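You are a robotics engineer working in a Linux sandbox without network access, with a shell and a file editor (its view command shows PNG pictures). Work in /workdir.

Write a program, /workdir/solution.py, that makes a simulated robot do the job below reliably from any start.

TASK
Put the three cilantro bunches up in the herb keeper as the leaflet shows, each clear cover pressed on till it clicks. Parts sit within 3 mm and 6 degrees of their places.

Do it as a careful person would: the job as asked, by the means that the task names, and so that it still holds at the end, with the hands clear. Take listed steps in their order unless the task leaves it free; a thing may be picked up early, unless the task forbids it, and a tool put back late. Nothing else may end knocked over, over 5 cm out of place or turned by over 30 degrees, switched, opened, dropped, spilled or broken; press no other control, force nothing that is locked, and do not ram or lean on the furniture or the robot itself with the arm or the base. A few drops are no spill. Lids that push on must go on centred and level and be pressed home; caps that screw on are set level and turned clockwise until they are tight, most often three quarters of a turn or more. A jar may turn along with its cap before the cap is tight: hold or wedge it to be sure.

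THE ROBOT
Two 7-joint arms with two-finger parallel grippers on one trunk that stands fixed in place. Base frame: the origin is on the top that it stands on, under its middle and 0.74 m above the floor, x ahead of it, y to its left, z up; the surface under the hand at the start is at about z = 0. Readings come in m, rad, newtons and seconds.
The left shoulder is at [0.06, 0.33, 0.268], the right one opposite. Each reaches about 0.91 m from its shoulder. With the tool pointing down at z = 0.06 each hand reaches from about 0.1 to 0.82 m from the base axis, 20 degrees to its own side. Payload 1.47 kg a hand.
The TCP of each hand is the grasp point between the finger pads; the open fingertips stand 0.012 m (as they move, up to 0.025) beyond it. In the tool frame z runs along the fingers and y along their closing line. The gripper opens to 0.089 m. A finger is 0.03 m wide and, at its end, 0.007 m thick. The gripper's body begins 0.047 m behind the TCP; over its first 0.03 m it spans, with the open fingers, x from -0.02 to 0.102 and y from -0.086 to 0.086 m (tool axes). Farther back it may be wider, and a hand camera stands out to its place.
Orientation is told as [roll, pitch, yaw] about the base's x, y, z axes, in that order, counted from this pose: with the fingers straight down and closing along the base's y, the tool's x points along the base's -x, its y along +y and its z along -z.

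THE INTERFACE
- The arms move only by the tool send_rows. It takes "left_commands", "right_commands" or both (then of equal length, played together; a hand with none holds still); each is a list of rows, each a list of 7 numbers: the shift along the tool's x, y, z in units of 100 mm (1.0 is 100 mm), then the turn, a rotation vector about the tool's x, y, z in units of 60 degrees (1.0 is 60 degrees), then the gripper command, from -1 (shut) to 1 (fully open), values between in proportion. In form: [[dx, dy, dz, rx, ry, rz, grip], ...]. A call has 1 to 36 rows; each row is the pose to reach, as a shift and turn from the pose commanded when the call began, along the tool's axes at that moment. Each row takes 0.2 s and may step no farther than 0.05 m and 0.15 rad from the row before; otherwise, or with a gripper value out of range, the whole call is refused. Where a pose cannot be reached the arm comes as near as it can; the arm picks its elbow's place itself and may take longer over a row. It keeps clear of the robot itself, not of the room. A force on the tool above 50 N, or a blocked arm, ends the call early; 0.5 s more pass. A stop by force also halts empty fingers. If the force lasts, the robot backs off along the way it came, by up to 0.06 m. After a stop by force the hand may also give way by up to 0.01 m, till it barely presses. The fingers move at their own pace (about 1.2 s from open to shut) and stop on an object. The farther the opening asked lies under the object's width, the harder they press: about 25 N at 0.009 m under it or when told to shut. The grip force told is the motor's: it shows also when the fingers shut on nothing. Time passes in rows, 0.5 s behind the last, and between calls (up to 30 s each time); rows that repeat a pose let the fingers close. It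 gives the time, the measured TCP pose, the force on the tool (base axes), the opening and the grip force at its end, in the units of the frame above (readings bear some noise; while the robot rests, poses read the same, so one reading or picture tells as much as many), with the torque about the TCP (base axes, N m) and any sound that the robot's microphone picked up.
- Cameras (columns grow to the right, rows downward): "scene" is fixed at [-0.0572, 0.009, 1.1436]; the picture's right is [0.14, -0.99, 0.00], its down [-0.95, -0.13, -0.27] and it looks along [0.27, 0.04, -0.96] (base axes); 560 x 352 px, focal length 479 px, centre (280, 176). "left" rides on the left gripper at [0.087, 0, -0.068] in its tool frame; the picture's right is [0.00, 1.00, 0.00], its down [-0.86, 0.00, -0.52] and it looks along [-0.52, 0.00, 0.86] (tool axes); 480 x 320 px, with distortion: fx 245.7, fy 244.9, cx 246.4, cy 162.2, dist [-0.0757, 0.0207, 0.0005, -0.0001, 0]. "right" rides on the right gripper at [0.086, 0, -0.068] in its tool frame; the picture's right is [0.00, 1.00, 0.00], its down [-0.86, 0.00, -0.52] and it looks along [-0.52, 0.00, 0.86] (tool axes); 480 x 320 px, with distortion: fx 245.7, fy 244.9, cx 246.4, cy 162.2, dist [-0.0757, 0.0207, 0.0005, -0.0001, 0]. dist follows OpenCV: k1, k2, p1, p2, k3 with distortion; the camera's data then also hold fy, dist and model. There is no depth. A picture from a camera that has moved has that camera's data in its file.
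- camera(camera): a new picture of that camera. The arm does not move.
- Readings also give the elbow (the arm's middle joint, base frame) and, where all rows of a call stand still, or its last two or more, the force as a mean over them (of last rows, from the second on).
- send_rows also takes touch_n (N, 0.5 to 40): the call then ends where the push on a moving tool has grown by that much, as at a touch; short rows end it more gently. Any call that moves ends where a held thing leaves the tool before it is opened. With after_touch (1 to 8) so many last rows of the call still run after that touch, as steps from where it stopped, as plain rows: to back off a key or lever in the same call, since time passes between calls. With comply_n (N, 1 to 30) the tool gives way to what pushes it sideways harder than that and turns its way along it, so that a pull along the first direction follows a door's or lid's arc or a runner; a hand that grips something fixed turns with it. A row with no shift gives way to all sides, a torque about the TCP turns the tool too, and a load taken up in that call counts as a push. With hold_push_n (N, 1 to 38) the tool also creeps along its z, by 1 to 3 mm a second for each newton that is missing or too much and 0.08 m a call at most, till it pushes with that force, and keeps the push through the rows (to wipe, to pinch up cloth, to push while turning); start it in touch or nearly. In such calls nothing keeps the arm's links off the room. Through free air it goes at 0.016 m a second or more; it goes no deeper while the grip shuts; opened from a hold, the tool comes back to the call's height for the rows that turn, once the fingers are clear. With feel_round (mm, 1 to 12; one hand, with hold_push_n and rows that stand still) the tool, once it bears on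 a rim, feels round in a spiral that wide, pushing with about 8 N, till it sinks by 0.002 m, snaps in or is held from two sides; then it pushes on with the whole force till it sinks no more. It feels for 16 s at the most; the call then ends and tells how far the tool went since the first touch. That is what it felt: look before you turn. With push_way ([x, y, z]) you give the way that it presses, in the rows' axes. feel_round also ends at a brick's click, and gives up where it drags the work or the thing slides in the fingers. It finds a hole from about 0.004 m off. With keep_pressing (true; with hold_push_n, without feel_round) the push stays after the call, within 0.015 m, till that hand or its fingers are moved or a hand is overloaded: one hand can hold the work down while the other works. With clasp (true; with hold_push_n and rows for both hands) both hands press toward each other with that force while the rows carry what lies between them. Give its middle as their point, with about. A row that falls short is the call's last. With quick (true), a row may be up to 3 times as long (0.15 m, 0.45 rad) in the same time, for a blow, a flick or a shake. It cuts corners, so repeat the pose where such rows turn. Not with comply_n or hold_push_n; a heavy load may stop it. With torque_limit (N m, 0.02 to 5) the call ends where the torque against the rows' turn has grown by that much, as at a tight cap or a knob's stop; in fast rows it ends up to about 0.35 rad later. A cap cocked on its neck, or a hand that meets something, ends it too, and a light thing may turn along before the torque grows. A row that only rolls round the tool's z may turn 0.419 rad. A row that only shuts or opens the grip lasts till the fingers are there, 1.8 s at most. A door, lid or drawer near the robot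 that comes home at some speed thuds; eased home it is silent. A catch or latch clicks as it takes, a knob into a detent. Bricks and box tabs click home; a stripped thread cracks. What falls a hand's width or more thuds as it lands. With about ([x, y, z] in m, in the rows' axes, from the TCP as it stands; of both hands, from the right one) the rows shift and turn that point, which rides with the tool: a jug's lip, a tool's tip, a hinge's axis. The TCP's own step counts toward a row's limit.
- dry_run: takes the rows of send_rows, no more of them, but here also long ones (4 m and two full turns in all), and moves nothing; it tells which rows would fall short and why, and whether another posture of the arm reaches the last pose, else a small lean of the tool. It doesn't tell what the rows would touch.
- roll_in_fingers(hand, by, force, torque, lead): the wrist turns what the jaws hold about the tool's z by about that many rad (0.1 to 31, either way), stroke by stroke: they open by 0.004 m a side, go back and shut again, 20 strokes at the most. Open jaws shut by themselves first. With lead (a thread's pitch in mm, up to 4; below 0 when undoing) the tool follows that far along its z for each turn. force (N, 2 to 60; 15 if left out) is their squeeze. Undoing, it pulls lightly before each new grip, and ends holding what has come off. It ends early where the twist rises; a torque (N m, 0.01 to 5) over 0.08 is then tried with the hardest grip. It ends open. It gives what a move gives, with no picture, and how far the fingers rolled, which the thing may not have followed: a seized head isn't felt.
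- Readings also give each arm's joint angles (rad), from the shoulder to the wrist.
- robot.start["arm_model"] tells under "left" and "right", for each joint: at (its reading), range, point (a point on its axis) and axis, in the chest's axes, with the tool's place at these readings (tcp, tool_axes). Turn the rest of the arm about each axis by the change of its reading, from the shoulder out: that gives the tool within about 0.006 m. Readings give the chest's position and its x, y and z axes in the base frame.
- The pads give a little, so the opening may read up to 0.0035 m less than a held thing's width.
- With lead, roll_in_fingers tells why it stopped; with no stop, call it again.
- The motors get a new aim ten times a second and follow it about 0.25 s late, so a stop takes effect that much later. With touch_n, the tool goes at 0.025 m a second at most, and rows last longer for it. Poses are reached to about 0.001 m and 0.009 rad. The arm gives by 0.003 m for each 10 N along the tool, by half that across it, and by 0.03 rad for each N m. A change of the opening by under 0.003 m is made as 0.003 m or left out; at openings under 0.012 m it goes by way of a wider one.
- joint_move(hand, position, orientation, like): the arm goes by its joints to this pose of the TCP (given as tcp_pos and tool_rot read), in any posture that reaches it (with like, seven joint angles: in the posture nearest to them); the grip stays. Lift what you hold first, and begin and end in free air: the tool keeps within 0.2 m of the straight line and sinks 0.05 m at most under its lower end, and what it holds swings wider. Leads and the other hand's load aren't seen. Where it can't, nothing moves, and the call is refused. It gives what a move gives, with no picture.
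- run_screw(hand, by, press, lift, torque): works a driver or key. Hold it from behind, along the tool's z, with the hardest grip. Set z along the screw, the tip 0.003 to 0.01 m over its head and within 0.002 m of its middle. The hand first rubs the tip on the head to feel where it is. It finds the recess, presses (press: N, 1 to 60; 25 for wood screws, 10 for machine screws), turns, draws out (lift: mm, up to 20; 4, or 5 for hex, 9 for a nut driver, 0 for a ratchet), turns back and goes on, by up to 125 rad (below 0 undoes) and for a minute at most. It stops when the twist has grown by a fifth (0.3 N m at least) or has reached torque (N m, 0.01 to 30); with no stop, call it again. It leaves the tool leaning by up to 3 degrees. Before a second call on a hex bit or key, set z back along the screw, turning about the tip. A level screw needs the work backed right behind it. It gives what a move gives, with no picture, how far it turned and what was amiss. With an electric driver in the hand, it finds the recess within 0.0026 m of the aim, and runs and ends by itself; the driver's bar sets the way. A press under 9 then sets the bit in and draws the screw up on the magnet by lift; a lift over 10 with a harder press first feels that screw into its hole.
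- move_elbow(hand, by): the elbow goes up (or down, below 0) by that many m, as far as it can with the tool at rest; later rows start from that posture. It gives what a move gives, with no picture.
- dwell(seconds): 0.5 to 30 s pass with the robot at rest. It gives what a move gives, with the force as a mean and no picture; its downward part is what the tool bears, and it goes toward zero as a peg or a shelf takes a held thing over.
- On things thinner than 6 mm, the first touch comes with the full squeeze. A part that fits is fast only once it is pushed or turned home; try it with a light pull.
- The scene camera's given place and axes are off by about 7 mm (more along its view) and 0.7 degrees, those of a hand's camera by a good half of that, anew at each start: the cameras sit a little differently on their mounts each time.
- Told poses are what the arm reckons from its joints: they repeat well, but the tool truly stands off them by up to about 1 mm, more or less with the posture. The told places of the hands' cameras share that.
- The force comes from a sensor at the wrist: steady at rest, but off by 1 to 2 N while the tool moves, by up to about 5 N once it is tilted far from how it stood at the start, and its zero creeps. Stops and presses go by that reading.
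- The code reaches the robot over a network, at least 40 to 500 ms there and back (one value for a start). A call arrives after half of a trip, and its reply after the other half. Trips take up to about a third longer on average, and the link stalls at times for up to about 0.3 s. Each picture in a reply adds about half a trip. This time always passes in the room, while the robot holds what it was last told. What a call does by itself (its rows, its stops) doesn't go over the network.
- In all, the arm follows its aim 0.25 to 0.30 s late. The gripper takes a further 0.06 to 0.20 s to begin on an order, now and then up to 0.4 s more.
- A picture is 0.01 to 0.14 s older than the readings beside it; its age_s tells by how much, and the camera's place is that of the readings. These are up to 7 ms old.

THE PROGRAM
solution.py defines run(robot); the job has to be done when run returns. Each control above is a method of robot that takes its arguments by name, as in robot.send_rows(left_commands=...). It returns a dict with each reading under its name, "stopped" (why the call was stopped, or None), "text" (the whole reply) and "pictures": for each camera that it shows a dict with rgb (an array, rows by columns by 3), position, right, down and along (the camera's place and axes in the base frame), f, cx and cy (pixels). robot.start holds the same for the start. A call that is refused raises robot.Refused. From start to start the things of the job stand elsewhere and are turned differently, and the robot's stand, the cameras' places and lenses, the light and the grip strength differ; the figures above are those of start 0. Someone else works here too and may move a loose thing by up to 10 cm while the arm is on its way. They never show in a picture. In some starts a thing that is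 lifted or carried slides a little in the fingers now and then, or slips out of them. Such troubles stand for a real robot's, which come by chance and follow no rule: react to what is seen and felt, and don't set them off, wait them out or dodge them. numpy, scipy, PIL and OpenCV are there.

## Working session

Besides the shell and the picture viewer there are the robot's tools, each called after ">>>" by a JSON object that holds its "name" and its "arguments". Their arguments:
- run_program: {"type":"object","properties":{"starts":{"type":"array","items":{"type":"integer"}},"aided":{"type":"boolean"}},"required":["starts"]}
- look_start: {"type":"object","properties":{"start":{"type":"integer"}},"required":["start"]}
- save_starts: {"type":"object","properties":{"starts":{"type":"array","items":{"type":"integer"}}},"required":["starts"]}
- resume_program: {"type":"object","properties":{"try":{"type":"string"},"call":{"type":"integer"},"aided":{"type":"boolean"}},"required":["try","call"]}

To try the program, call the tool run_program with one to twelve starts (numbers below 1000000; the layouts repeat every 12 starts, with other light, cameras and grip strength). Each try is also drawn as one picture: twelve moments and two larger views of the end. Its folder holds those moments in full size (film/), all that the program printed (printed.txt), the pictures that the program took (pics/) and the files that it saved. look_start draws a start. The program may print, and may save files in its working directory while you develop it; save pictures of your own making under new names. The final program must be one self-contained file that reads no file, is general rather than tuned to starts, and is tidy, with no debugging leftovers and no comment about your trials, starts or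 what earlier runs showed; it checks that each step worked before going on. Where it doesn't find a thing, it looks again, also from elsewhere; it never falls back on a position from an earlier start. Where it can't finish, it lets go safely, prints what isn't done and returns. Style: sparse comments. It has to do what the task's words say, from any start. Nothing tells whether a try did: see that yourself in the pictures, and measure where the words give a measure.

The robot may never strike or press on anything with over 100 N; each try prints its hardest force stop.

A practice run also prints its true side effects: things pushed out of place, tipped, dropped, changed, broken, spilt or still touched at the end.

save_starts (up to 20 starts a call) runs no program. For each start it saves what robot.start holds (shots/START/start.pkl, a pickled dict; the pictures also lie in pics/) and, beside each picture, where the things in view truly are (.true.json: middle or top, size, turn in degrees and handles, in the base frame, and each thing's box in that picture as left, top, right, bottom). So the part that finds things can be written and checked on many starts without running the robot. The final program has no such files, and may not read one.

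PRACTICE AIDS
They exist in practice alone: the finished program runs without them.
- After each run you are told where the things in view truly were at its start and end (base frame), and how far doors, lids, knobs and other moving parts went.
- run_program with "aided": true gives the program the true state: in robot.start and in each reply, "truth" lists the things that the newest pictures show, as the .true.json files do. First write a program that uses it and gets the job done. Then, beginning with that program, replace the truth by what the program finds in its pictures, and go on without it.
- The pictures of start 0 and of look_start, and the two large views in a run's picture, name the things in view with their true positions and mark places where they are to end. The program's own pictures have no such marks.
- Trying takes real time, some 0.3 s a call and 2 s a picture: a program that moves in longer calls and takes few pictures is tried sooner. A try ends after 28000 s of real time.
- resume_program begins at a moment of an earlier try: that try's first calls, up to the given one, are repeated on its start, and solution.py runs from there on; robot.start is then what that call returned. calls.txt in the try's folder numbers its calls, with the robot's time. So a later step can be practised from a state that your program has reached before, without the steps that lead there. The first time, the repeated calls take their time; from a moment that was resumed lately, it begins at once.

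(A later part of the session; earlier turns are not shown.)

```bash
cd /workdir && cat src/i_job.py
```

```text
# ---------------------------------------------------------------- the job

class Job:
    def __init__(self, robot):
        self.robot = robot
        self.left, self.right = self.arms = [Arm(robot, side) for side in SIDES]
        self.scene = Scene(np.array(robot.start["pictures"]["scene"]["position"]))
        self.round, self.doubted, self.unfound = 0, None, 0
        self.tries = dict.fromkeys(KINDS, 0)

    def other(self, arm):
        return self.right if arm is self.left else self.left

    def obstacles(self, arm, without=None):
        return self.scene.solids(without) + [self.other(arm).body()]

    # ------------------------------------------------------------ moving through the air

    def travel(self, arm, postures):
        """Takes the arm to the first of these postures that there is a free way to, above the loose parts."""
        obstacles, balls = self.obstacles(arm), arm.balls(fine=True)
        for q in postures[:4]:
            floor = min(CLUTTER_TOP, lowest(arm.p, arm.R, balls), lowest(*tool_pose(arm.side, q), balls)) - 0.024
            way = Space(arm.side, obstacles + [table(floor)], balls).route(arm.q, q)
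            if way is not None and all(arm.joint_line(step) for step in way):
                log("travel", arm.side, len(way), "miss", np.abs(arm.q - q).max(), "t", arm.reply["time_s"])
                return True
        if len(postures):
            log("no way", arm.side, len(postures))
        return False

    def travel_to_any(self, arm, poses, margin=0.025, also=()):
        postures = np.vstack([all_postures(arm.side, p, R, 30) for p, R in poses])
        gap = Space(arm.side, self.obstacles(arm) + [table(CLUTTER_TOP - 0.03), *also], arm.balls()).gap(postures)
        cost = norm(postures - arm.q) + 3 * tightness(gap, 0.06)
        order = np.argsort(cost)
        return self.travel(arm, postures[order[gap[order] > margin]][::5])

    def park(self, arm):
        place = np.array([0.27, 0.34 * arm.outward, 0.42])
        if norm(arm.p - place) > 0.03:
            self.travel_to_any(arm, [(place, R @ DOWN) for R in rot_z(np.radians(np.arange(0, 360, 30)))], 0.035)
        if arm.asked < FULL_OPENING - 0.003 and not arm.grip:
            arm.set_opening(FULL_OPENING)

    def point_camera(self, arm, eye, target, downs=range(0, 360, 30)):
        """Aims the camera so that the target shows clear of the fingers; downs are headings for the picture's foot."""
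        for lift in (0.0, 0.05, 0.1):
            poses = [arm.lens.tool_pose(eye + lift * Z, target, down) for down in heading(np.radians(downs))]
            if self.travel_to_any(arm, poses):
                return True
        return False

    # ------------------------------------------------------------ looking

    def view(self, arm, focus):
        """A view from the arm's camera, without what the arms hide of things that are as far off as the focus."""
        view, other = View(arm.picture(), arm.lens).hide_fingers(arm.opening), self.other(arm)
        hand = hand_balls(other.opening, True)
        hand = np.c_[tool_points(other.p, other.R, hand), hand[:, 3] + 0.001]
        view.hide_balls(np.vstack([arm.links()[LINK_FRAME < 5], other.links(), hand]), norm(focus - view.eye) + 0.03)
        return view

    def find_base(self, arm):
        """Looks down on the table's middle, then on other spots, till the keeper base shows; returns that picture."""
        for spot in np.array([(0.35, 0, 0), (0.3, 0.15 * arm.outward, 0), (0.3, -0.15 * arm.outward, 0), (0.5, 0, 0)]):
            if self.point_camera(arm, spot + [-0.08, 0, 0.52], spot, (-20, 0, 20, 160, 180, 200)):
                picture = arm.picture()
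                view = View(picture, arm.lens)
                pose, match = find_keeper(view, spot, (0.16, 0.24), np.radians(np.arange(-90, 90, 4)))
                log("keeper", pose, match)
                if match > 0.72:
                    self.scene.keeper = Keeper(pose)
                    arm.lens.white = self.scene.keeper.white([view])
                    return picture
        raise Trouble("the keeper base was not found")

    def first_look(self):
        """Finds the base, the leaflet and the table's sides from high above."""
        for arm in self.arms:
            arm.move(np.r_[arm.p[:2], max(arm.p[2], 0.38)])
        views = []
        for arm in self.arms[::-1]:
            self.park(self.other(arm))
            views.append(View(self.find_base(arm), arm.lens).hide_fingers(arm.opening))
            spot = np.array([0.42, 0.36 * arm.outward, 0])
            if self.point_camera(arm, np.array([0.3, 0.28 * arm.outward, 0.52]), spot):
                views.append(self.view(arm, spot))
        self.scene.measure_room(views, 0.02)

    def calibrate(self, arm):
        """Fits the arm's camera to the empty base, seen from all round; returns those views."""
        keeper = self.scene.keeper
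        self.park(self.other(arm))
        for shift in np.array([(0, 0, 0), (-0.03, 0, 0.02), (0.02, 0, -0.01)]):
            pictures = []
            for x, y, z, down in ((-0.09, 0, 0.22, 0), (0, 0.09, 0.23, -90), (0, -0.09, 0.23, 90), (0.04, 0, 0.32, 0)):
                eye, downs = keeper.centre + shift + [x, y * arm.outward, z], down * arm.outward + np.arange(-30, 31, 15)
                if self.point_camera(arm, eye, keeper.centre + BASE_TOP * Z, downs):
                    pictures.append(arm.picture())
            if len(pictures) > 1:
                keeper.pose = find_keeper(View(pictures[0], arm.lens), keeper.pose, (0.12, 0.12),
                                          keeper.pose[2] + np.radians(np.arange(-20, 21, 2)))[0]
                if calibrate(keeper, arm.lens, pictures):
                    return [View(picture, arm.lens).hide_fingers(arm.opening) for picture in pictures]
        raise Trouble("the keeper base was not seen clearly")

    def arms_for(self, point):
        """Both arms, the one that is better placed for a point first."""
        return self.arms if point[1] > self.scene.keeper.pose[1] + 0.02 else self.arms[::-1]

    def look_around(self, spot, height=0.28):
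        """Views of a spot on the table from three sides, other ones each time."""
        arm, other = self.arms_for(spot)
        self.park(other)
        self.round += 1
        views = []
        for way in heading(np.radians(np.array([0, 120, 240]) + 50 * self.round)):
            eye = spot * [1, 1, 0] + 0.11 * way + height * Z
            eye[1] = np.clip(eye[1], self.scene.edges[1] + 0.1, self.scene.edges[0] - 0.06)
            if self.point_camera(arm, eye, spot):
                views.append(self.view(arm, spot))
        return views

    def survey(self, arm):
        y = self.scene.edges[arm is self.right] - 0.2 * arm.outward
        x = self.scene.keeper.pose[0]
        return [view for dx in (-0.1, 0.1) for view in self.look_around(np.array([x + dx, y, 0.02]), 0.32)]

    def get_to_know(self):
        self.first_look()
        views = [view for arm in self.arms for view in self.calibrate(arm) + self.survey(arm)]
        self.scene.lost_at = self.scene.keeper.centre
        self.scene.measure_room(views, 0.004)
        self.scene.measure_boards(views)
        self.scene.update(views)

    def search(self, near):
        """Looks over the table, from near outward, for the parts that went missing since the last search."""
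        left, right = self.scene.edges
        spots = grid([0.14, 0.36, 0.58], np.linspace(right + 0.13, left - 0.13, 4), [0.02])
        for spot in [near * [1, 1, 0] + 0.02 * Z, *spots[np.argsort(norm(spots - near))]]:
            if self.scene.missing(*KINDS) > self.unfound:
                self.scene.update(self.look_around(spot))
        self.unfound = self.scene.missing(*KINDS)

    def look_closely(self, kind):
        """Makes sure of the parts that may have moved, and of those of a kind that were seen poorly or from afar."""
        for _ in range(3):
            vague = [part for part in self.scene.loose if not part.views or part.kind is kind and (
                part.met < kind.least_met or sum(norm(view.eye - part.centre) < 0.36 for view in part.views) < 2)]
            if not vague:
                return
            together = [part.centre for part in vague if norm(part.centre - vague[0].centre) < 0.2]
            self.scene.update(self.look_around(np.mean(together, 0)))
            self.search(self.scene.lost_at)

    def review_keeper(self):
        scene = self.scene
        views = self.look_around(scene.keeper.centre + 0.07 * Z, 0.3)
        if len(views) < 2:
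            return
        empty = scene.open_slots(CUP)
        if scene.keeper.refit(views, empty)[1] < 0.25:
            pose = find_keeper(views[0], scene.keeper.pose, (0.12, 0.12), np.radians(np.arange(-40, 41, 3)))[0]
            keeper, met = Keeper(pose).refit(views, empty, (8, 6, 4, 3, 2, 1.5), 0.01)
            scene.keeper = keeper if met > 0.35 else scene.keeper
        scene.update(views)
        for slot, kinds in enumerate(scene.slots):
            following = KINDS[len(kinds):3][:1]
            if scene.missing(*following) > 0 and scene.is_seated(*following, slot, views):
                kinds.extend(following)
            elif kinds and not scene.is_seated(kinds[-1], slot, views):
                self.press_home(self.right if slot else self.left, slot)
        log("slots", [len(kinds) for kinds in scene.slots])

    # ------------------------------------------------------------ taking a part

    def slot_put(self, arm, grip, slot, without=None):
        kind = grip.held.kind
        goal = self.scene.goal(kind, slot)
        goal.centre[2] += grip.drop(self.scene.top(slot))
        lead = self.scene.top(slot) + 0.045 - goal.at(kind.low)[2]
        return Put(arm, self.obstacles(arm, without), goal, grip, lead)

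    def plan_to_slot(self, arm, part, slot, without, limit=6.0):
        self.park(self.other(arm))
        return plan_transfer(arm, part, self.obstacles(arm, without),
                             lambda grip: self.slot_put(arm, grip, slot, without), limit)

    def choose(self, kind):
        """The arm, loose part and slot that are easiest to bring together, with the plan for it."""
        usual = self.left if kind in (CUP, HOLDER) else self.right
        for arm in (usual, self.other(usual)):
            for slot in self.scene.open_slots(kind)[::-arm.outward]:
                best = None
                for part in self.scene.loose_parts(kind):
                    plan = self.plan_to_slot(arm, part, slot, part, best[3][0] - 0.3 if best else 6.0)
                    best = (arm, part, slot, plan) if plan else best
                if best:
                    return best
        return None

    def take(self, arm, part, grip, pick):
        kind = part.kind
        log("take", arm.side, kind.name, part.centre, part.axis, "grip", grip.held.centre, grip.held.axis, "costs",
            grip.cost, pick.cost, "R", pick.R[:, 2], pick.R[:, 0])
        if arm.opening < pick.opening:
            arm.set_opening(pick.opening)
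        if not self.travel(arm, pick.postures):
            raise Trouble(f"there is no way to the {kind.name}", part.centre)
        arm.set_opening(pick.opening)
        view = self.view(arm, part.centre)
        seen = confirm(part, [view], spread=(.003, .003, .003, .05, .05))
        if seen and seen.matches(part, 0.006, 0.15):
            seen = fit_part(part, [view] + part.views[:4], (3,))
        elif self.doubted is not None and norm(self.doubted - part.centre) < 0.004:
            seen = part
        else:
            self.doubted = part.centre
            raise Trouble(f"the {kind.name} is not where it was", part.centre)
        report_part("before", seen)
        p, R = grip.nearest_pose(seen, pick.R)
        arm.move(p - 0.04 * R[:, 2], R, step=0.005, touch_n=4) or arm.creep(p)
        log("at part", (arm.p - p) * 1000, arm.force)
        if norm(arm.p - p) > 0.004 or not arm.shut_on(grip):
            arm.snags.append((p, R))
            arm.move(pick.start, pick.R, step=0.015)
            raise Trouble(f"the {kind.name} could not be gripped", part.centre)
        self.scene.remove(part)
        if arm.move(p + pick.end - pick.p, R, step=0.012):
            raise Trouble(f"the {kind.name} could not be lifted", part.centre)
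        log("lifted", arm.opening, arm.squeeze, arm.force)

    # ------------------------------------------------------------ laying a part down

    def resting_places(self, arm, part):
        return self.scene.resting_places(part, np.array([0.38, self.scene.keeper.pose[1] + 0.2 * arm.outward, 0]))

    def lay_down(self, arm, places):
        """Leaves the held part at the first of these places that can be reached."""
        for place in places:
            put = Put(arm, self.obstacles(arm), place, arm.grip, 0.11).best()
            if put and self.travel(arm, put.postures):
                log("lay down", place.centre, place.axis)
                arm.move(put.p + 0.03 * Z, put.R, step=0.005, touch_n=4) or arm.creep(put.p - 0.012 * Z)
                arm.let_go(put)
                self.scene.loose.append(place)
                return
        self.park(arm)
        start = arm.p
        arm.creep(start * [1, 1, 0])
        arm.grip = None
        arm.set_opening(FULL_OPENING)
        arm.move(start)
        raise Trouble("a part was set down just anywhere", start)

    def shift(self, part, places, suits=lambda arm, place: True):
        """Moves a loose part to the first of the places(arm) that suits; returns whether there was a way to."""
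        for arm in self.arms_for(part.centre):
            self.park(self.other(arm))
            obstacles = self.obstacles(arm, part)
            for place in places(arm):
                plan = plan_transfer(arm, part, obstacles, lambda grip: Put(arm, obstacles, place, grip, 0.11))
                if plan and suits(arm, place):
                    self.take(arm, part, *plan[1:3])
                    self.lay_down(arm, [place, *self.resting_places(arm, part)])
                    return True
        return False

    def make_reachable(self, kind):
        """Moves a part that can't be put up from where it lies, or else one that hems it in, to an open place."""
        parts, slot = self.scene.loose_parts(kind), self.scene.open_slots(kind)[0]
        around = [other for other in self.scene.loose if other not in parts
                  and any(clearance(other.rods(), part.skin(), 0.0) < 0.05 for part in parts)]
        for part in parts + around:
            if self.shift(part, lambda arm: self.resting_places(arm, part),
                          lambda arm, place: part in around or self.plan_to_slot(arm, place, slot, part)):
                return
        self.tries[kind] += 3
        raise Trouble(f"no {kind.name} can be reached", parts[0].centre)

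    def secure_cover(self):
        """Stands up the cover that would roll off the table most easily when the herb board is jogged."""
        self.look_closely(COVER)
        cover = min(self.scene.loose_parts(COVER), key=self.scene.roll_to_edge, default=None)
        log("runs", [self.scene.roll_to_edge(part) for part in self.scene.loose_parts(COVER)])
        if cover and self.scene.roll_to_edge(cover) < 0.055:
            self.shift(cover, lambda arm: sorted(self.resting_places(arm, cover),
                                                 key=lambda place: (place.can_roll(), round(abs(place.axis[1])))))

    # ------------------------------------------------------------ putting a part up

    def post_watcher(self, arm, put):
        """Brings the other arm's camera to where it sees the held part from the side; False if it can't."""
        watcher, held = self.other(arm), arm.grip.part(arm.p, arm.R)
        end = held.at(held.kind.low)
        down = follow(arm.side, arm.q, put.p, put.R)
        postures = [q for q in (down, follow(arm.side, down, put.end, put.R)) if np.isfinite(q).all()]
        ways = directions([50, 65], 14)
        hand, links = hand_balls(arm.opening), arm.links()
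        blocking = [Balls(tool_points(arm.p, arm.R, hand), hand[:, 3]), Balls(links[:, :3], links[:, 3])]
        beside = [part for part in self.scene.put_up() if norm((part.centre - end)[:2]) > 0.04]
        blocking += self.scene.fixtures() + [rod for part in beside for rod in part.rods()]
        greens = [rod for part in beside if part.kind is BUNCH for rod in part.rods()]
        marks = [end, end - 0.075 * Z] if held.kind is COVER else [end + 0.01 * Z]
        rays = ways[:, None] * np.linspace(0.03, 0.28, 18)[:, None]
        sight = clearance(blocking, np.hstack([mark + rays for mark in marks]), 0.0)
        behind = clearance(greens, marks[-1] - rays, 0.0)
        across = np.abs(unit(ways * [1, 1, 0]) @ arm.R[:, 1])
        cost = 1 - across + tightness(sight, 0.025) + 0.3 * tightness(np.maximum(behind, 0), 0.02) + 0.3 * ways[:, 2]
        cost += 0.15 * norm(end + 0.25 * ways - watcher.p)
        target = end - min(0.05, (end[2] - BASE_TOP) / 2) * Z
        for i in np.argsort(cost)[:24]:
            for distance in (0.23, 0.29):
                poses = [watcher.lens.tool_pose(end + distance * ways[i], target, down)
                         for down in heading(ROLLS[::3]) @ frame_about(ways[i]).T]
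                if sight[i] > 0 and self.travel_to_any(watcher, poses, also=[arm.body(q) for q in postures]):
                    log("watcher", ways[i], distance, "across", across[i], "sight", sight[i], "behind", behind[i])
                    return True
        log("no watcher")
        return False

    def insert(self, arm, slot, put, views):
        """Lowers the held part into its slot; returns whether it got there."""
        scene, kind = self.scene, arm.grip.held.kind
        keeper, met = scene.keeper.refit(views, scene.open_slots(CUP))
        if met < 0.1 and len(views) > 1:
            raise Trouble("the keeper base is not where it was")
        goal = scene.goal(kind, slot, keeper if met > 0.3 else None)
        goal.centre[2] += arm.grip.drop(scene.top(slot))
        p, R = arm.grip.nearest_pose(goal, put.R)
        rim = p + (scene.top(slot) - goal.at(kind.low)[2]) * Z
        aside = np.zeros(3)
        if kind is COVER:
            bunch = leaning_bunch(scene.goal(BUNCH, slot), views)
            report_part("leaning", bunch)
            aside = (bunch.at(BUNCH.high - 0.012) - goal.centre) * [1, 1, 0]
        if arm.move(rim + aside + 0.008 * Z, R, step=0.005, touch_n=4):
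            return False
        if kind is COVER and (arm.creep(rim + aside - 0.02 * Z) > 0.004 or arm.creep(rim - 0.055 * Z) > 0.004):
            log("on leaves", (arm.p - rim) * 1000)
            return False
        short = arm.creep(p - (0.0 if kind is BUNCH else 0.002) * Z)
        log("down", (arm.p - p) * 1000, arm.force)
        if short > 0.007 and kind is not BUNCH:
            arm.push_down(8, rows=3, feel_round=4)
            short = arm.creep(np.r_[arm.p[:2], p[2] - 0.002]) if arm.p[2] > p[2] else 0
            log("down again", (arm.p - p) * 1000, arm.force)
        return short < (0.012 if kind is BUNCH else 0.007)

    def measure_grip(self, arm, lookers):
        """Finds how the part sits in the fingers; returns the views, and whether it sits about as was thought."""
        guess = arm.grip.part(arm.p, arm.R)
        views = [self.view(looker, guess.centre) for looker in lookers]
        seen = held_part(guess, views) or guess
        arm.grip = Grip(Part(seen.kind, (seen.centre - arm.p) @ arm.R, seen.axis @ arm.R), arm.grip.width)
        log("hold", (seen.centre - guess.centre) * 1000, np.degrees(angle_between(seen.axis, guess.axis)))
        report_part("held", seen)
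        return views, seen.matches(guess, 0.006, 0.1)

    def put_up(self, arm, slot, put):
        scene, kind, watcher = self.scene, arm.grip.held.kind, self.other(arm)
        for attempt in range(4):
            self.park(watcher)
            if attempt or not self.travel(arm, put.postures):
                put = self.slot_put(arm, arm.grip, slot).best()
                if not put or not self.travel(arm, put.postures):
                    raise Trouble(f"there is no way to the keeper with the {kind.name}")
            log("put", slot, put.cost, put.R[:, 2], put.R[:, 0])
            lookers = [arm, watcher] if self.post_watcher(arm, put) else [arm]
            views, as_planned = self.measure_grip(arm, lookers)
            if as_planned:
                if self.insert(arm, slot, put, views):
                    break
                arm.snags.append((put.p, put.R))
                arm.move(np.r_[arm.p[:2], put.start[2]], step=0.01)
        else:
            raise Trouble(f"the {kind.name} does not go into its place")
        if kind is COVER and (arm.push_down(13) or arm.push_down(20)):
            scene.clicked.add(slot)
        scene.slots[slot].append(kind)
        arm.let_go(put)
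        arm.snags.clear()
        goal = scene.goal(kind, slot)
        if kind is COVER:
            seated = slot in scene.clicked
        else:
            seated = scene.is_seated(kind, slot, [self.view(looker, goal.centre) for looker in lookers])
        if not seated and not self.press_home(arm, slot):
            raise Trouble(f"the {kind.name} is not in its place", goal.centre)

    def press_home(self, arm, slot):
        """Presses a slot's top part home with the fingertips; if it isn't felt to be there, strikes it off the slot."""
        kind, seated = self.scene.slots[slot][-1], False
        if kind in RIM_OPENING:
            self.park(self.other(arm))
            top = self.scene.goal(kind, slot).at(kind.high) + finger_tip(RIM_OPENING[kind]) * Z
            above = top + (0.06 if kind is COVER else 0.08) * Z
            if not self.travel_to_any(arm, [(above, R @ DOWN) for R in rot_z(ROLLS[::3])]):
                raise Trouble(f"there is no way to the top of the {kind.name}")
            arm.set_opening(RIM_OPENING[kind])
            arm.move(top + 0.025 * Z, step=0.005, touch_n=4) or arm.creep(top - 0.007 * Z)
            log("top", kind.name, (arm.p - top) * 1000)
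            if -0.004 < arm.p[2] - top[2] < 0.015:
                if any(arm.push_down(force) for force in ((13, 22, 34) if kind is COVER else (10,))):
                    self.scene.clicked.add(slot)
                seated = arm.p[2] - top[2] < (0.006 if kind is COVER else 0.002)
                log("pressed", (arm.p - top) * 1000)
            arm.move(above, step=0.015)
        if not seated:
            self.scene.slots[slot].pop()
        return seated

    # ------------------------------------------------------------ the whole

    def bring(self, kind):
        self.look_closely(kind)
        if not self.scene.loose_parts(kind):
            self.tries[kind] += 3
            self.unfound = 0
            raise Trouble(f"no {kind.name} is in sight", self.scene.lost_at)
        choice = self.choose(kind)
        if not choice:
            return self.make_reachable(kind)
        arm, part, slot, (_, grip, pick, put) = choice
        self.take(arm, part, grip, pick)
        self.put_up(arm, slot, put)

    def empty_hands(self):
        for arm in self.arms:
            arm.read(self.robot.dwell(seconds=0.5))
            if arm.grip:
                self.park(self.other(arm))
                self.lay_down(arm, self.resting_places(arm, arm.grip.held))

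    def recover(self, trouble):
        """Empties the hands and finds out anew where things are."""
        self.empty_hands()
        near = self.scene.keeper.centre if trouble.near is None else trouble.near
        at_keeper = self.scene.keeper.box().distance(near * [1, 1, 0]) < 0.01
        if not at_keeper:
            self.scene.update(self.look_around(near))
        if at_keeper or self.scene.missing(*KINDS) > self.unfound:
            self.review_keeper()
        self.search(near)

    def attempt(self, step, *arguments):
        """Runs a step, and after trouble gets back to a known state."""
        for _ in range(5):
            try:
                return step(*arguments)
            except Trouble as trouble:
                log("TROUBLE", trouble, trouble.near)
                step, arguments = self.recover, [trouble]
        raise arguments[0]

    def put_all_up(self):
        while kind := next((kind for kind in KINDS if self.scene.open_slots(kind) and self.tries[kind] < 12), None):
            if kind is BUNCH and not self.tries[kind]:
                self.attempt(self.secure_cover)
            self.tries[kind] += 1
            self.attempt(self.bring, kind)

    def work(self):
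        self.get_to_know()
        self.attempt(self.search, self.scene.keeper.centre)
        self.put_all_up()
        self.attempt(self.review_keeper)
        self.put_all_up()

    def finish(self):
        """Leaves the hands empty and clear; returns what is not done."""
        try:
            self.empty_hands()
            for arm in self.arms:
                self.park(arm)
        except Trouble as trouble:
            print("The hands could not be cleared:", trouble)
        slots = self.scene.slots
        return ([f"place {slot + 1} has no {KINDS[len(kinds)].name}" for slot, kinds in enumerate(slots) if COVER not in kinds]
                + [f"cover {slot + 1} did not click" for slot, kinds in enumerate(slots)
                   if COVER in kinds and slot not in self.scene.clicked])


def run(robot):
    job = Job(robot)
    try:
        job.work()
    except Trouble as trouble:
        print("Stopped:", trouble)
    undone = job.finish()
    print("Not done: " + "; ".join(undone) if undone else "Done: all three covers clicked.")
```

```bash
cd /workdir && cat src/g_plan.py src/h_scene.py
```

```text
# ---------------------------------------------------------------- planning grasps

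CLUTTER_TOP = 0.135  # no loose part reaches higher
ROLLS = np.radians(np.arange(0, 360, 10))


class Grip:
    """A part as it sits between the fingers, in the tool frame."""

    def __init__(self, held, width, cost=0.0):
        self.held, self.width, self.cost = held, width, cost

    def tool_poses(self, part, rolls):
        R = frame_about(part.axis) @ rot_z(rolls) @ frame_about(self.held.axis, Y).T
        return part.centre - R @ self.held.centre, R

    def nearest_pose(self, part, R):
        """The tool pose for having the part there that is turned least from R."""
        R = swing(R @ self.held.axis, part.axis) @ R
        return part.centre - R @ self.held.centre, R

    def part(self, p, R):
        return Part(self.held.kind, p + R @ self.held.centre, R @ self.held.axis)

    def drop(self, top):
        """How far above its seat the part has to be let go for the fingers to stay above top."""
        kind = self.held.kind
        fingers = hand_balls(self.width, True)
        fingers = fingers[clearance(self.held.rods(), fingers[:, None, :3], fingers[:, 3:]) < 0.012]
        reach = ((fingers[:, :3] - self.held.centre) @ self.held.axis - fingers[:, 3]).min()
        return max(top + 0.002 - kind.seat - reach, 0) if kind in (HOLDER, BUNCH) else 0.0

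    def load(self):
        skin = self.held.skin()
        return np.c_[skin, np.zeros(len(skin))]


def list_grips(kind):
    """Grips that leave the hand clear of the part, the surest first. Lean is the tool's angle to the part's axis."""
    grips = []
    for rank, (height, width) in enumerate(kind.holds):
        hand = hand_balls(width + 0.004, fine=True)
        for lean in np.radians([0] + [way * a for a in (15, 30, 45, 55, 65, 75, 90, 105, 120, 135) for way in (1, -1)]):
            axis = np.array([np.sin(lean), 0, -np.cos(lean)])
            for depth in (0.017, 0.012, 0.008, 0.005):
                held = Part(kind, (finger_tip(width) - depth) * Z - height * axis, axis)
                margin = np.where(hand[:, 2] > -0.02, 0.0, 0.005)
                if clearance(held.rods(), hand[:, :3], hand[:, 3] + margin) > 0:
                    cost = 0.3 * rank + 0.7 * (abs(lean) - kind.lean) ** 2 + (0.017 - depth) ** 2 * 8000
                    cost += 0.25 * (lean > 0.6)  # the camera would not see the lower end
                    grips.append(Grip(held, width, cost))
    return sorted(grips, key=lambda grip: grip.cost)


def near(obstacles, point, reach):
    return [obstacle for obstacle in obstacles if obstacle.distance(point[None])[0] < reach]


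def hand_gaps(obstacles, p, R, balls):
    """Clearance of the hand; its body, which is known less well than the fingers, is taken to be larger."""
    return clearance(obstacles, tool_points(p, R, balls), balls[:, 3] + np.where(balls[:, 2] < -0.04, 0.004, 0))


def straight(a, b):
    return np.linspace(a, b, int(norm(b - a) / 0.035) + 2)[1:]


def tightness(gap, wanted):
    return np.maximum(1 - gap / wanted, 0) ** 2


def lowest(p, R, balls):
    return (tool_points(p, R, balls)[..., 2] - balls[:, 3]).min(-1)


def best_postures(arm, space, R, stops):
    """Postures at the first stop from which the tool can go straight through the others, and their costs."""
    first = all_postures(arm.side, stops[0], R, 36)
    gap = np.minimum(space.arm_gap(first), 0.05) if len(first) else np.zeros(0)
    cost = 0.12 * norm(first - arm.q) + 0.1 * np.abs(first[:, 1] - 0.2) + tightness(gap, 0.05)
    keep = np.argsort(cost + 99 * (gap < 0.012))[:min(24, (gap >= 0.012).sum())]
    first, gap, q = first[keep], gap[keep], first[keep]
    for p in np.vstack([straight(a, b) for a, b in zip(stops, stops[1:])] + [np.zeros((0, 3))]):
        if not len(q):
            break
        after = follow(arm.side, q, p, R)
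        keep = within_limits(after, 0.15) & (np.abs(after - q).max(-1) < 0.35)
        first, q = first[keep], after[keep]
        gap = np.minimum(gap[keep], space.arm_gap(q)) if len(q) else gap[keep]
    first, gap = first[gap > 0.01], gap[gap > 0.01]
    cost = 0.12 * norm(first - arm.q) + 1.5 * tightness(gap, 0.045) + tightness(np.abs(np.sin(first[:, 5])), 0.3)
    return first[np.argsort(cost)], np.sort(cost)


class Approach:
    """The tool, turned as R, goes from start to p and on to end; postures are those that the arm may start in."""

    def __init__(self, cost, postures, R, start, p, end, opening):
        self.cost, self.postures, self.R, self.opening = cost, postures, R, opening
        self.start, self.p, self.end = start, p, end


def passes(obstacles, a, b, R, balls):
    return hand_gaps(obstacles, np.linspace(a, b, int(norm(b - a) / 0.012) + 2), R, balls).min() > 0.0005


def back_off(obstacles, p, R, balls):
    """A place behind p on the tool's axis, above all loose parts if that can be."""
    needed = (CLUTTER_TOP - lowest(p, R, balls)) / max(-R[2, 2], 0.3)
    for length in np.unique(np.clip([needed, 0.7 * needed, 0], 0.06, 0.15))[::-1]:
        start = p - length * R[:, 2]
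        if hand_gaps(obstacles, start, R, balls) > 0.006 and passes(obstacles, p, start, R, balls):
            return start
    return None


class Moves:
    """The ways for an arm to have a part at some pose in some grip: one for each roll about the part's axis."""

    def __init__(self, arm, others, part, grip):
        self.arm, self.others, self.part, self.grip = arm, others, part, grip
        self.close_by = near(others, part.centre, 0.35)
        p, R = grip.tool_poses(part, ROLLS)
        usable = (R[:, 2, 2] < 0.05) & (np.abs(R[:, 2, 1]) < 0.6)
        self.p, self.R = p[usable], R[usable]
        self.costs = (0.25 * angle_between(self.R[:, :, 0], arm.R[:, 0]) / np.pi + 0.3 * (1 + self.R[:, 2, 2])
                      + 3 * self.R[:, 2, 1] ** 2)
        for p, R in arm.snags:
            self.costs[(norm(self.p - p) < 0.015) & ((self.R * R).sum((1, 2)) > 2.85)] += 2.0

    def gaps(self, opening, obstacles):
        gaps, open_ = np.full(len(self.p), -1.0), np.isfinite(self.costs)
        if open_.any():
            gaps[open_] = hand_gaps(obstacles, self.p[open_], self.R[open_], hand_balls(opening, True))
        return gaps

    def bound(self):
        return self.costs.min(initial=np.inf)

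    def best(self):
        space = Space(self.arm.side, self.others, hand_balls(0.07))
        best, found = None, 0
        for i in np.argsort(self.costs):
            if not np.isfinite(self.costs[i]) or found == 4 or (best and self.costs[i] + 0.15 >= best.cost):
                break
            reachable = all_postures(self.arm.side, self.p[i], self.R[i], 24)
            stops = len(reachable) and space.arm_gap(reachable).max() > 0.008 and self.stops(i)
            postures, extra = best_postures(self.arm, space, self.R[i], stops) if stops else ((), ())
            found += len(extra) > 0
            if len(extra) and (best is None or self.costs[i] + extra[0] < best.cost):
                best = Approach(self.costs[i] + extra[0], postures, self.R[i], *stops, self.openings[i])
        return best


class Pick(Moves):
    """Going to a part along the tool's axis and lifting it."""

    def __init__(self, arm, others, part, grip):
        super().__init__(arm, others, part, grip)
        around = near(self.close_by, part.centre, 0.22)
        shut = self.gaps(grip.width, around)
        self.costs[shut < 0.001] = np.inf
        openings = np.minimum(grip.width + np.array([0.024, 0.016, 0.010]), FULL_OPENING)
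        gaps = np.array([np.minimum(shut, self.gaps(opening, around + part.rods())) for opening in openings])
        costs = np.where(gaps > 0.001, 1.5 * tightness(gaps, 0.009), np.inf)
        self.openings, self.costs = openings[costs.argmin(0)], self.costs + costs.min(0)

    def stops(self, i):
        p, R = self.p[i], self.R[i]
        start = back_off(self.close_by + self.part.rods(), p, R, hand_balls(self.openings[i], True))
        if start is None:
            return None
        balls = np.vstack([hand_balls(self.grip.width, True), self.grip.load() - [0, 0, 0, 0.008]])
        rise = np.clip(CLUTTER_TOP + 0.008 - lowest(p, R, balls), 0.04, 0.15)
        in_the_way = [solid for solid in self.close_by if hand_gaps([solid], p, R, balls) > 0.0005]
        ways = [Z] + [unit(Z + lean * a) for lean in (0.4, 0.9) for a in (-R[:, 2], *directions([90], 45))]
        for end in [p + length * way for length in (rise, 0.06) for way in ways]:
            if hand_gaps(self.close_by, end, R, balls) > 0.012 and passes(in_the_way, p, end, R, balls):
                return start, p, end
        return None


class Put(Moves):
    """Lowering a held part to its goal from a height of lead above it, and drawing back."""

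    def __init__(self, arm, others, goal, grip, lead):
        super().__init__(arm, others, goal, grip)
        self.lead, self.opening = lead, min(grip.width + 0.014, FULL_OPENING)
        self.openings = np.full(len(self.p), self.opening)
        around = near(self.close_by, goal.centre, 0.22)
        gaps = np.minimum(self.gaps(grip.width + 0.003, around), self.gaps(self.opening, around))
        if goal.kind is COVER:  # it starts off centre, over the leaning bunch
            gaps = np.minimum(gaps, hand_gaps(around, self.p + 0.075 * Z, self.R, hand_balls(grip.width)) - 0.008)
        self.costs += np.where(gaps > 0.0005, 1.5 * tightness(gaps, 0.012), np.inf)

    def stops(self, i):
        p, R = self.p[i], self.R[i]
        start = p + self.lead * Z
        end = back_off(self.close_by + self.part.rods(), p, R, hand_balls(self.opening, True))
        free = end is not None and passes(self.close_by, p, start, R, hand_balls(self.grip.width + 0.003, True))
        return (start, p, end) if free else None


def plan_transfer(arm, part, obstacles, put_for, limit=8.0):
    """The best (cost, grip, pick, put) under a limit for taking a part to a goal; put_for gives a grip's Put."""
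    queue = [(grip.cost + 0.5, k, grip, None, None) for k, grip in enumerate(GRIPS[part.kind])]
    best, tried = None, 0
    while queue and queue[0][0] < (best[0] - 0.5 if best else limit) and tried < (5 if best else 30):
        _, k, grip, pick, put = heapq.heappop(queue)
        if pick is None:
            pick = Pick(arm, obstacles, part, grip)
            if pick.bound() < limit:
                put = put_for(grip)
                heapq.heappush(queue, (grip.cost + pick.bound() + put.bound(), k, grip, pick, put))
            continue
        tried += 1
        pick = pick.best()
        put = pick and put.best()
        if put and grip.cost + pick.cost + put.cost < (best[0] if best else limit):
            best = (grip.cost + pick.cost + put.cost, grip, pick, put)
    return best


GRIPS = {kind: list_grips(kind) for kind in KINDS}


# ---------------------------------------------------------------- what is where

UNSEEN_EDGES, UNSEEN_ROOM = (0.42, -0.45), Box((1.25, 0, 0), np.eye(3), (1, 2, 0.29))  # kept clear of at first


def table(top=0.0):
    return Box((0, 0, top - 0.5), np.eye(3), (2, 2, 0.5))


class Scene:
    """All that is known of the table. Each slot lists the kinds of the parts that are put up in it."""

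    def __init__(self, scene_eye):
        self.scene_eye, self.keeper, self.lost_at = scene_eye, None, None
        self.edges, self.easel = UNSEEN_EDGES, UNSEEN_ROOM
        self.loose, self.boards, self.rails = [], [], []
        self.slots, self.clicked = [[], [], []], set()

    def measure_room(self, views, margin):
        self.easel = Easel(views, margin)
        self.edges = table_edge(views, 1), table_edge(views, -1)
        log("room", self.easel.pose, self.easel.met, np.array(self.edges))

    def measure_boards(self, views):
        y = self.keeper.pose[1]
        herbs = find_board(views, HERB_BOARD, (y - 0.42, y - 0.15))
        self.boards = [find_board(views, CUP_BOARD, (y + 0.15, y + 0.42)), herbs]
        self.rails = [Box(herbs.centre - 0.107 * herbs.R[:, 0], herbs.R, (0.007, 0.112, 0.022))]

    def fixtures(self):
        left, right = self.edges
        level = np.eye(3)
        return [Box((0, right - 0.5, 0), level, (2, 0.5, 2)),
                Box((0, left + 0.502, COUNTER_TOP - 0.018), level, (2, 0.5, 0.02)),
                Box((0, left + 0.58, 0), level, (2, 0.5, COUNTER_TOP + 0.11)),
                Rod((0, 0, 0), (0, 0, 0.25), 0.08), Rod((0, 0, 0.1), (-0.13, 0, 1.1), 0.05),
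                Balls(self.scene_eye[None], 0.09), self.easel] + self.rails + ([self.keeper.box()] if self.keeper else [])

    def goal(self, kind, slot, keeper=None):
        return Part(kind, (keeper or self.keeper).socket(slot) + kind.seat * Z, Z)

    def put_up(self):
        return [self.goal(kind, slot) for slot, kinds in enumerate(self.slots) for kind in kinds]

    def part_solids(self, without=None):
        return [rod for part in self.loose + self.put_up() if part is not without for rod in part.rods()]

    def solids(self, without=None):
        return [table()] + self.boards + self.fixtures() + self.part_solids(without)

    def loose_parts(self, kind):
        return [part for part in self.loose if part.kind is kind]

    def open_slots(self, kind):
        return [slot for slot in range(3) if len(self.slots[slot]) == KINDS.index(kind)]

    def top(self, slot):
        return max([BASE_TOP] + [kind.seat + kind.high for kind in self.slots[slot]])

    def missing(self, *kinds):
        return 3 * len(kinds) - sum(part.kind in kinds for part in self.loose + self.put_up())

    def remove(self, taken):
        """Notes that a part is taken; round things near it may roll then, and have to be seen anew."""
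        self.loose.remove(taken)
        for part in self.loose:
            if part.can_roll() and norm(part.centre - taken.centre) < 0.35:
                part.views = []

    def roll_to_edge(self, part):
        """How far a part that lies on the herb board would have to roll to drop off its far edge."""
        board, middle = self.boards[1], part.middle()
        forward = abs(part.axis @ board.R[:, 1])
        if not part.can_roll() or forward < 0.5 or board.distance(middle * [1, 1, 0]) > 0.02:
            return np.inf
        return (board.half[0] - (middle - board.centre) @ board.R[:, 0]) / forward

    def update(self, views):
        """Checks the loose parts that these views show well, and looks in them for the missing ones."""
        for part in list(self.loose):
            seen = [view for view in best_views(views, part.centre)
                    if norm(view.eye - part.centre) < 0.42 and view.sees(part.skin()).mean() > 0.6]
            if len(seen) > 1:
                self.loose.remove(part)
                again = confirm(part, seen)
                if again and again.met > part.look.least_met and is_free(again, self.loose):
                    self.loose.append(again)
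                else:
                    self.lost_at = part.centre
        for kind in KINDS:
            if self.missing(kind) > 0:
                self.loose += find_parts(kind, views, (0.0, self.edges[1]), (0.8, self.edges[0] + 0.01),
                                         [table(-0.006), self.easel, self.keeper.box()], self.loose + self.put_up(),
                                         self.missing(kind))
        report(self)

    def is_seated(self, kind, slot, views):
        goal = self.goal(kind, slot)
        if kind is BUNCH:
            return leaning_bunch(goal, views).met > 0.22
        seen = fit_part(goal, views, (3,), spread=(.003, .003, .003, .06, .06))
        report_part("put", seen)
        log("seated", kind.name, seen.met, colour_match(seen, views), seen.centre - goal.centre, seen.axis)
        return seen.matches(goal, 0.005, 0.12) and (seen.met > 0.38 if kind is CUP else colour_match(seen, views) > 0.25)

    def resting_places(self, part, near):
        """Poses for laying or standing a part where the table or a board is most open."""
        solids = self.fixtures() + self.part_solids(part)
        spots = grid(np.arange(0.2, 0.6, 0.02), np.arange(self.edges[1] + 0.14, self.edges[0] - 0.14, 0.02), [0.0])
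        room = np.minimum(clearance(solids, spots[:, None] + 0.02 * Z, 0.0), 0.12)
        for board in self.boards:
            outside = Box(board.centre, board.R, board.half + Z).distance(spots)
            spots[outside < 0, 2] = board.half[2]
            room = np.minimum(room, np.abs(outside) + 0.03)
        score = room - 0.12 * norm(spots - near)
        kind = part.kind
        for _ in range(4):
            spot = spots[score.argmax()]
            score[norm(spots - spot) < 0.08] = -1
            places = [Part(kind, spot + kind.rods[:, 2].max() * Z - (kind.low + kind.high) / 2 * way, way, 0.0)
                      for way in directions([90], 90)]
            places = ([] if kind is BUNCH else [Part(kind, spot - kind.low * Z, Z, 0.0)]) + places
            yield from (place for place in places if clearance(solids, place.skin(), 0.0) > 0.015)
```

```bash
cd /workdir && cat src/f_shapes.py
```

```text
# ---------------------------------------------------------------- the parts

class Shape:
    """A solid of revolution. Its section runs from the bottom up the outside and down the inside, in mm."""

    GRAIN = 0.00025

    def __init__(self, section, middle):
        self.section = (np.array(section, float) - [0, middle]) / 1000
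        self.radius, self.low, self.high = self.section[:, 0].max(), self.section[:, 1].min(), self.section[:, 1].max()
        self.ahead = np.roll(self.section, -1, 0)
        self.face = unit((self.ahead - self.section) @ [[0, -1], [1, 0]])
        self.corner = unit(self.face + np.roll(self.face, 1, 0))
        cells = np.round((self.section - [0, self.low]) / self.GRAIN).astype(np.int32) + [0, 4]
        self.solid = cv2.fillPoly(np.zeros(cells.max(0)[::-1] + 4, np.float32), [cells], 1)

    def contains(self, points):
        cells = np.stack([np.hypot(points[..., 0], points[..., 1]), points[..., 2] - self.low], -1) / self.GRAIN
        return sample(self.solid, cells + [0, 4]) > 0.5

    def edges(self, eye, outline_only, step=0.004):
        """Points and tangents of the edges seen from an eye; on the outline they run so that the solid is inside."""
        curves, bearing, distance = [], np.arctan2(eye[1], eye[0]), np.hypot(eye[0], eye[1])
        for (r, h), (r2, h2), face, corner in zip(self.section, self.ahead, self.face, self.corner):
            if r > 0:
                points, tangents = circle(r, h, int(2 * np.pi * r / step) + 4)
                curves.append((points, tangents, np.cross(tangents, Z) * corner[0] + corner[1] * Z))
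            graze = (r - face[1] * (eye[2] - h) / face[0]) / distance if face[0] > 0.3 else 2
            for side in (1, -1) if abs(graze) < 1 else ():
                out = heading(bearing + side * np.arccos(graze))
                points, tangents = line(out * r + h * Z, out * r2 + h2 * Z, int(abs(h2 - h) / step * 1.5))
                curves.append((points, tangents, out * face[0] + face[1] * Z + 0 * points))
        points, tangents, outward = joined(curves)
        ray = unit(eye - points)
        reach = np.arange(0.0005, min(self.high - self.low + 2 * self.radius, 0.08), 0.001)[:, None, None] * ray
        keep = ~self.contains(points + 0.0006 * outward + reach).any(0)
        if outline_only:
            keep &= ~self.contains(points + 0.0006 * outward - reach).any(0)
        flip = np.sign((np.cross(ray, tangents) * outward).sum(-1, keepdims=True))
        return points[keep], (tangents * flip)[keep]


class Kind:
    """A kind of part. Sizes are given in mm from its lower end and kept in m from its centre.

    Its shape shows in the map named by colour, and finely in the one named by edge. Rods (from, to, radius) enclose
    it. Holds are (height, width) of the places to grip, the best first; the fingers are asked to close by pinch more
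    than the width. Seat is the z of its lower end when put up."""

    def __init__(self, name, colour, edge, centre, section, rods, holds, seat, pinch=9, lean=0.0, inset=0.0025,
                 least_met=0.52):
        self.name, self.colour, self.edge, self.inset, self.least_met = name, colour, edge, inset, least_met
        self.shape, self.pinch, self.lean = Shape(section, centre), pinch / 1000, lean
        self.rods = (np.array(rods, float) - [centre, centre, 0]) / 1000
        self.holds = (np.array(holds, float) - [centre, 0]) / 1000
        self.low, self.high = self.rods[:, 0].min(), self.rods[:, 1].max()
        self.seat = (seat + centre) / 1000


CUP = Kind("cup", "pale", "rgb", 29,
           section=[(0, 0), (23, 0), (24, 1), (24, 41), (28, 43), (28, 48), (24, 48), (24, 58), (21.6, 58), (20.6, 4),
                    (0, 4)],
           rods=[(0, 58, 24), (42, 48, 28)], holds=[(45.5, 56), (20, 48), (10, 48)], seat=14)
HOLDER = Kind("stem holder", "emerald", "rgb", 18,
              section=[(7.2, 0), (19.7, 0), (20.3, 26), (23.4, 26), (23.4, 36), (16.3, 36), (7.2, 26)],
              rods=[(0, 26, 20.3), (26, 36, 23.4)], holds=[(31, 47)], seat=46)
BUNCH = Kind("bunch", "green", "greenness", 62, section=[(0, 0), (5.8, 0), (5.8, 58.5), (0, 58.5)],
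             rods=[(0, 67, 6), (67, 81, 9), (81, 144, 21)], holds=[(52, 11.7), (45, 11.7)], seat=18,
             pinch=2.9, lean=1.2)  # the stems bruise in a firmer grip
COVER = Kind("cover", "ring", "greenness", 3.5, section=[(27, 0), (28, 0), (28, 7), (27, 7)],
             rods=[(0, 106, 28), (106, 112, 24)], holds=[(72, 55), (88, 55), (56, 55), (40, 55)], seat=62,
             inset=0.001, least_met=0.42)
STANDING_COVER = Kind("cover", "shade", "shade", 3.5, rods=[(0, 112, 28)], holds=[(72, 55)], seat=62, inset=0.001,
                      section=[(0, 0), (28, 0), (27.2, 104), (25, 109), (20, 112), (0, 112)], least_met=0.4)
KINDS = (CUP, HOLDER, BUNCH, COVER)
RIM_OPENING = {CUP: 0.04, HOLDER: 0.034, COVER: 0.0}  # that sets the fingertips on a part's top
GLASS = Shape([(0, 7), (27.5, 7), (27.5, 103), (20, 112), (0, 112)], 3.5)
LEAVES = Shape([(0, 83), (12, 83), (18, 92), (18, 135), (12, 142), (0, 142)], 62)


class Part:
    """A part with its pose, how well that fitted the pictures, and those pictures."""

    def __init__(self, kind, centre, axis, met=1.0, views=()):
        self.kind, self.centre, self.axis, self.met, self.views = kind, centre, unit(axis), met, list(views)

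    @property
    def look(self):
        """The kind that it is known by in pictures: of a cover that stands on the table the ring hardly shows."""
        return STANDING_COVER if self.kind is COVER and self.axis[2] > 0.9 and self.centre[2] < 0.025 else self.kind

    def middle(self):
        return self.at((self.kind.low + self.kind.high) / 2)

    def at(self, height):
        return self.centre + height * self.axis

    def matches(self, other, distance, angle):
        return norm(self.centre - other.centre) < distance and angle_between(self.axis, other.axis) < angle

    def can_roll(self):
        return self.kind is not BUNCH and abs(self.axis[2]) < 0.5

    def rods(self):
        return [Rod(self.at(a), self.at(b), radius) for a, b, radius in self.kind.rods]

    def skin(self):
        """Points on the enclosing rods."""
        local = [circle(r, h, 8 if r > 0.01 else 3)[0] for a, b, r in self.kind.rods
                 for h in np.linspace(a, b, int((b - a) / 0.03) + 2)]
        return self.centre + np.vstack(local) @ frame_about(self.axis).T


class PartFit:
    """Edges of a part. Parameters: shifts along, and turns about the first two of, the given axes."""

    def __init__(self, shape, views, centre, axes):
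        self.shape, self.views, self.centre, self.axes = shape, views, centre, axes

    def pose(self, x):
        return self.centre + self.axes @ x[:3], self.axes @ turn([x[3], x[4], 0])

    def edges(self, x, channel):
        centre, R = self.pose(x)
        return [(view, *self.shape.edges((view.eye - centre) @ R, channel != "rgb")) for view in self.views]

    def place(self, x, view, local):
        centre, R = self.pose(x)
        return local @ R.T + centre


def fit_part(guess, views, reaches=(5, 4, 3), axes=None, spread=(.01, .01, .01, .3, .3)):
    look = guess.look
    model = PartFit(look.shape, views, guess.centre, frame_about(guess.axis) if axes is None else axes)
    stages = [(look.colour, reach) for reach in reaches] + [(look.edge, reach) for reach in (2, 1.5, 1.5)]
    x, met = fit_edges(model, np.zeros(5), np.array(spread), stages)
    centre, R = model.pose(x)
    return Part(guess.kind, centre, R[:, 2], met, views)


def directions(tilts, step):
    return np.vstack([heading(np.linspace(0, 2 * np.pi, max(1, round(360 * np.sin(t) / step)), endpoint=False))
                      * np.sin(t) + np.cos(t) * Z for t in np.radians(tilts)])


def contrast(shape, centre, axis, views, maps, shifts, inset, outset, cap=1.0):
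    """By how much a map is higher just inside a shape's outline than outside, for each shift of the shape."""
    R, total, count = frame_about(axis), 0, 0
    for view, colour in zip(views, maps):
        points, tangents = shape.edges((view.eye - centre) @ R, True, 0.007)
        uv, normal = view.normals(points @ R.T + centre, tangents @ R.T)
        normal *= view.focal[0] / norm(view.eye - centre)
        uv = uv + (view.project(centre + shifts) - view.project(centre))[:, None]
        shown = sample(view.open, uv)
        step = sample(colour, uv - inset * normal) - sample(colour, uv + outset * normal)
        total += (np.clip(step / cap, -1, 1) * shown).sum(1)
        count += 0.8 * shown.sum(1) + 0.2 * len(points)
    return total / np.maximum(count, 1)


def outline_guesses(kind, views, spot, axes, shifts):
    """For each axis the place near a spot that suits the kind's colour best; the best guess first."""
    look = Part(kind, spot, axes[0]).look
    maps = [cv2.GaussianBlur(getattr(view, look.colour), (0, 0), 1) for view in views]
    guesses = []
    for axis in axes:
        score = contrast(look.shape, spot, axis, views, maps, shifts, look.inset, 0.0035)
        guesses.append(Part(kind, spot + shifts[score.argmax()], axis, score.max()))
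    return sorted(guesses, key=lambda part: -part.met)


def rest_patterns(kind):
    """Ways in which a part may rest, as (height of its centre, axes to try, pattern for probe)."""
    if kind is STANDING_COVER:
        rims = ((0.028, 0, 0.5), (0.026, 0.104, 0.5), (0.018, 0, -0.5), (0.036, 0.104, -0.5))
        return [(z, [Z], [("dark_line", circle(r, z + h, 24)[0], weight) for r, h, weight in rims]) for z in (0.004, 0.012)]
    if kind is COVER:
        return [(z, [a], [("ring", circle(0.028, 0, 24)[0] @ frame_about(a).T + z * Z, 1)])
                for z in (0.028, 0.036) for a in directions([90], 15)[:12]]
    if kind is BUNCH:
        stems = np.linspace(-0.05, -0.01, 8)[:, None]
        return [(z, [a], [("green", stems * a + z * Z, 0.5), ("band", np.array([z * Z]), 0.5)]
                 + [("green", stems * a + side * np.cross(a, Z) + z * Z, -0.25) for side in (0.016, -0.016)])
                for z in (0.016, 0.028) for a in directions([90], 10)]
    core, around = circle(0.012, 0, 8)[0], circle(0.05, 0, 16)[0]
    return [(z, directions([0, 22, 88, 180], 20), [(kind.colour, core + z * Z, 1), (kind.colour, around + z * Z, -0.7)])
            for z in (0.024, 0.036)]


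def glass_side(cover, views):
    """The cover with its axis toward where the glass tints the wood, and how clear that was."""
    maps = [cv2.blur(view.blueness, (3, 3)) for view in views]
    tint = [contrast(GLASS, cover.centre, way * cover.axis, views, maps, np.zeros((1, 3)), 0.007, 0.004, 0.1)[0]
            for way in (1, -1)]
    way = np.sign(cover.axis[2]) if abs(cover.axis[2]) > 0.7 else np.sign(tint[0] - tint[1])
    return Part(COVER, cover.centre, way * cover.axis, cover.met, views), max(tint)


def best_views(views, point, count=5):
    return sorted((view for view in views if view.sees(point)), key=lambda view: norm(view.eye - point))[:count]


def colour_match(part, views):
    """How well the pictures' colours bear a fitted part out."""
    look = part.look
    maps = [getattr(view, look.colour) for view in views]
    match = contrast(look.shape, part.centre, part.axis, views, maps, np.zeros((1, 3)), look.inset, 0.0035)[0]
    if look is BUNCH:
        match = min(match, np.mean([sample(view.band, view.project(part.centre)) for view in views]))
    return match


def confirm(part, views, **options):
    """The part fitted afresh to these views, or None if they don't show it about there."""
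    part = fit_part(part, views, **options)
    match = colour_match(part, views)
    log("confirm", part.kind.name, part.centre, part.axis, len(views), "met", part.met, match)
    return part if part.met > 0.85 * part.kind.least_met and (match > 0.15 or part.met > 0.58) else None


def held_part(guess, views):
    """The part in the hand that took the first view. It may have slid or turned between the flat pads."""
    p, R = views[0].p, views[0].R
    ticks = np.arange(-5, 6) * 0.003
    shifts = grid(ticks, [0.0], ticks) @ R.T
    slid = max((outline_guesses(guess.kind, views, p + S @ (guess.centre - p), [S @ guess.axis], shifts)[0]
                for S in turn(np.outer(np.radians(np.arange(-40, 41, 5)), R[:, 1]))), key=lambda part: part.met)
    loose = 1.0 if len(views) > 1 else 0.2
    fits = [fit_part(part, views, axes=frame_about(part.axis, R[:, 1]), spread=(.0007, .005, .005, .15 * loose, .012))
            for part in (guess, slid)]
    part = fits[int(fits[1].met > fits[0].met + 0.06)]
    if part.kind in (CUP, HOLDER) and len(views) > 1:  # a narrow flange can also cock between them
        cocked = fit_part(part, views, spread=(.005, .005, .005, .1, .1))
        log("cocked", cocked.met, np.degrees(angle_between(cocked.axis, part.axis)))
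        part = cocked if cocked.met > part.met + 0.06 else part
    log("held fits", fits[0].met, fits[1].met, (fits[1].centre - fits[0].centre) * 1000, colour_match(part, views))
    return part if part.met > 0.7 * part.kind.least_met else None


def leaning_bunch(upright, views):
    """A bunch that stands in its holder, where it may lean a little; its met tells how clearly the leaves show."""
    maps = [cv2.blur(view.leafy, (3, 3)) for view in views]
    axes, pivot = directions([0, 3.5, 7], 2.5), upright.at(-0.027)
    scores = np.array([contrast(LEAVES, pivot + 0.027 * axis, axis, views, maps, np.zeros((1, 3)), 0.004, 0.004)[0]
                       for axis in axes])
    axis = unit(np.exp((scores - scores.max()) / 0.015) @ axes)
    log("lean", axis, scores.max(), scores.min())
    return Part(BUNCH, pivot + 0.027 * axis, axis, scores.max())


def identify(kind, views, spot, axes):
    """The part that lies at a spot, if there is one."""
    ticks = np.arange(-3, 4) * 0.003
    guesses = outline_guesses(kind, views, spot, axes, grid(ticks, ticks, ticks[1:-1]))
    if guesses[0].met < 0.1:
        return None
    unlike = []
    for guess in guesses:
        if len(unlike) < 4 and all(guess.axis @ other.axis < 0.85 for other in unlike):
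            unlike.append(guess)
    part = max((fit_part(guess, views) for guess in unlike), key=lambda part: part.met + 0.04 * part.axis[2])
    match, tint = colour_match(part, views), 1.0
    if kind is COVER:
        part, tint = glass_side(part, views)
    log("identify", kind.name, part.centre, part.axis, len(views), guesses[0].met, "met", part.met, match, tint)
    fair = part.met > kind.least_met or (part.met > 0.75 * kind.least_met and part.met + match > 1)
    return part if fair and match > 0.2 and tint > 0.12 else None


def is_free(part, parts):
    """Whether a part takes up other room than these do."""
    return not any(clearance(other.rods(), part.middle()[None], 0.0) < -0.004
                   or other.kind is part.kind and norm(other.centre - part.centre) < 0.012 for other in parts)


def find_parts(kind, views, low, high, fixtures, known, wanted):
    """Loose parts of a kind between two corners of the table, other than the known ones."""
    parts = []
    for look in (STANDING_COVER, COVER) if kind is COVER else (kind,):
        if len(parts) == wanted:
            break
        rests = rest_patterns(look)
        places, scores = probe(views, low, high, 0.004, [pattern for _, _, pattern in rests])
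        spots, score = places + np.array([z for z, _, _ in rests])[scores.argmax(0), None] * Z, scores.max(0)
        solids = fixtures + [rod for part in known + parts for rod in part.rods()]
        score[clearance(solids, spots[:, None], 0.0) < 0.004] = 0
        for _ in range(wanted + 10):
            i = score.argmax()
            if len(parts) == wanted or score[i] < 0.12:
                break
            seen = best_views(views, spots[i])
            part = identify(kind, seen, spots[i], rests[scores[:, i].argmax()][1]) if len(seen) > 1 else None
            if (part and 0 < part.centre[2] < 0.08 and clearance(solids, part.skin(), 0.0) > -0.012
                    and is_free(part, known + parts)):
                parts.append(part)
                solids = solids + part.rods()
                score[clearance(part.rods(), spots[:, None], 0.0) < (0.002 if kind is COVER else 0.015)] = 0
            score[norm(spots - spots[i]) < 0.022] = 0
    return parts
```

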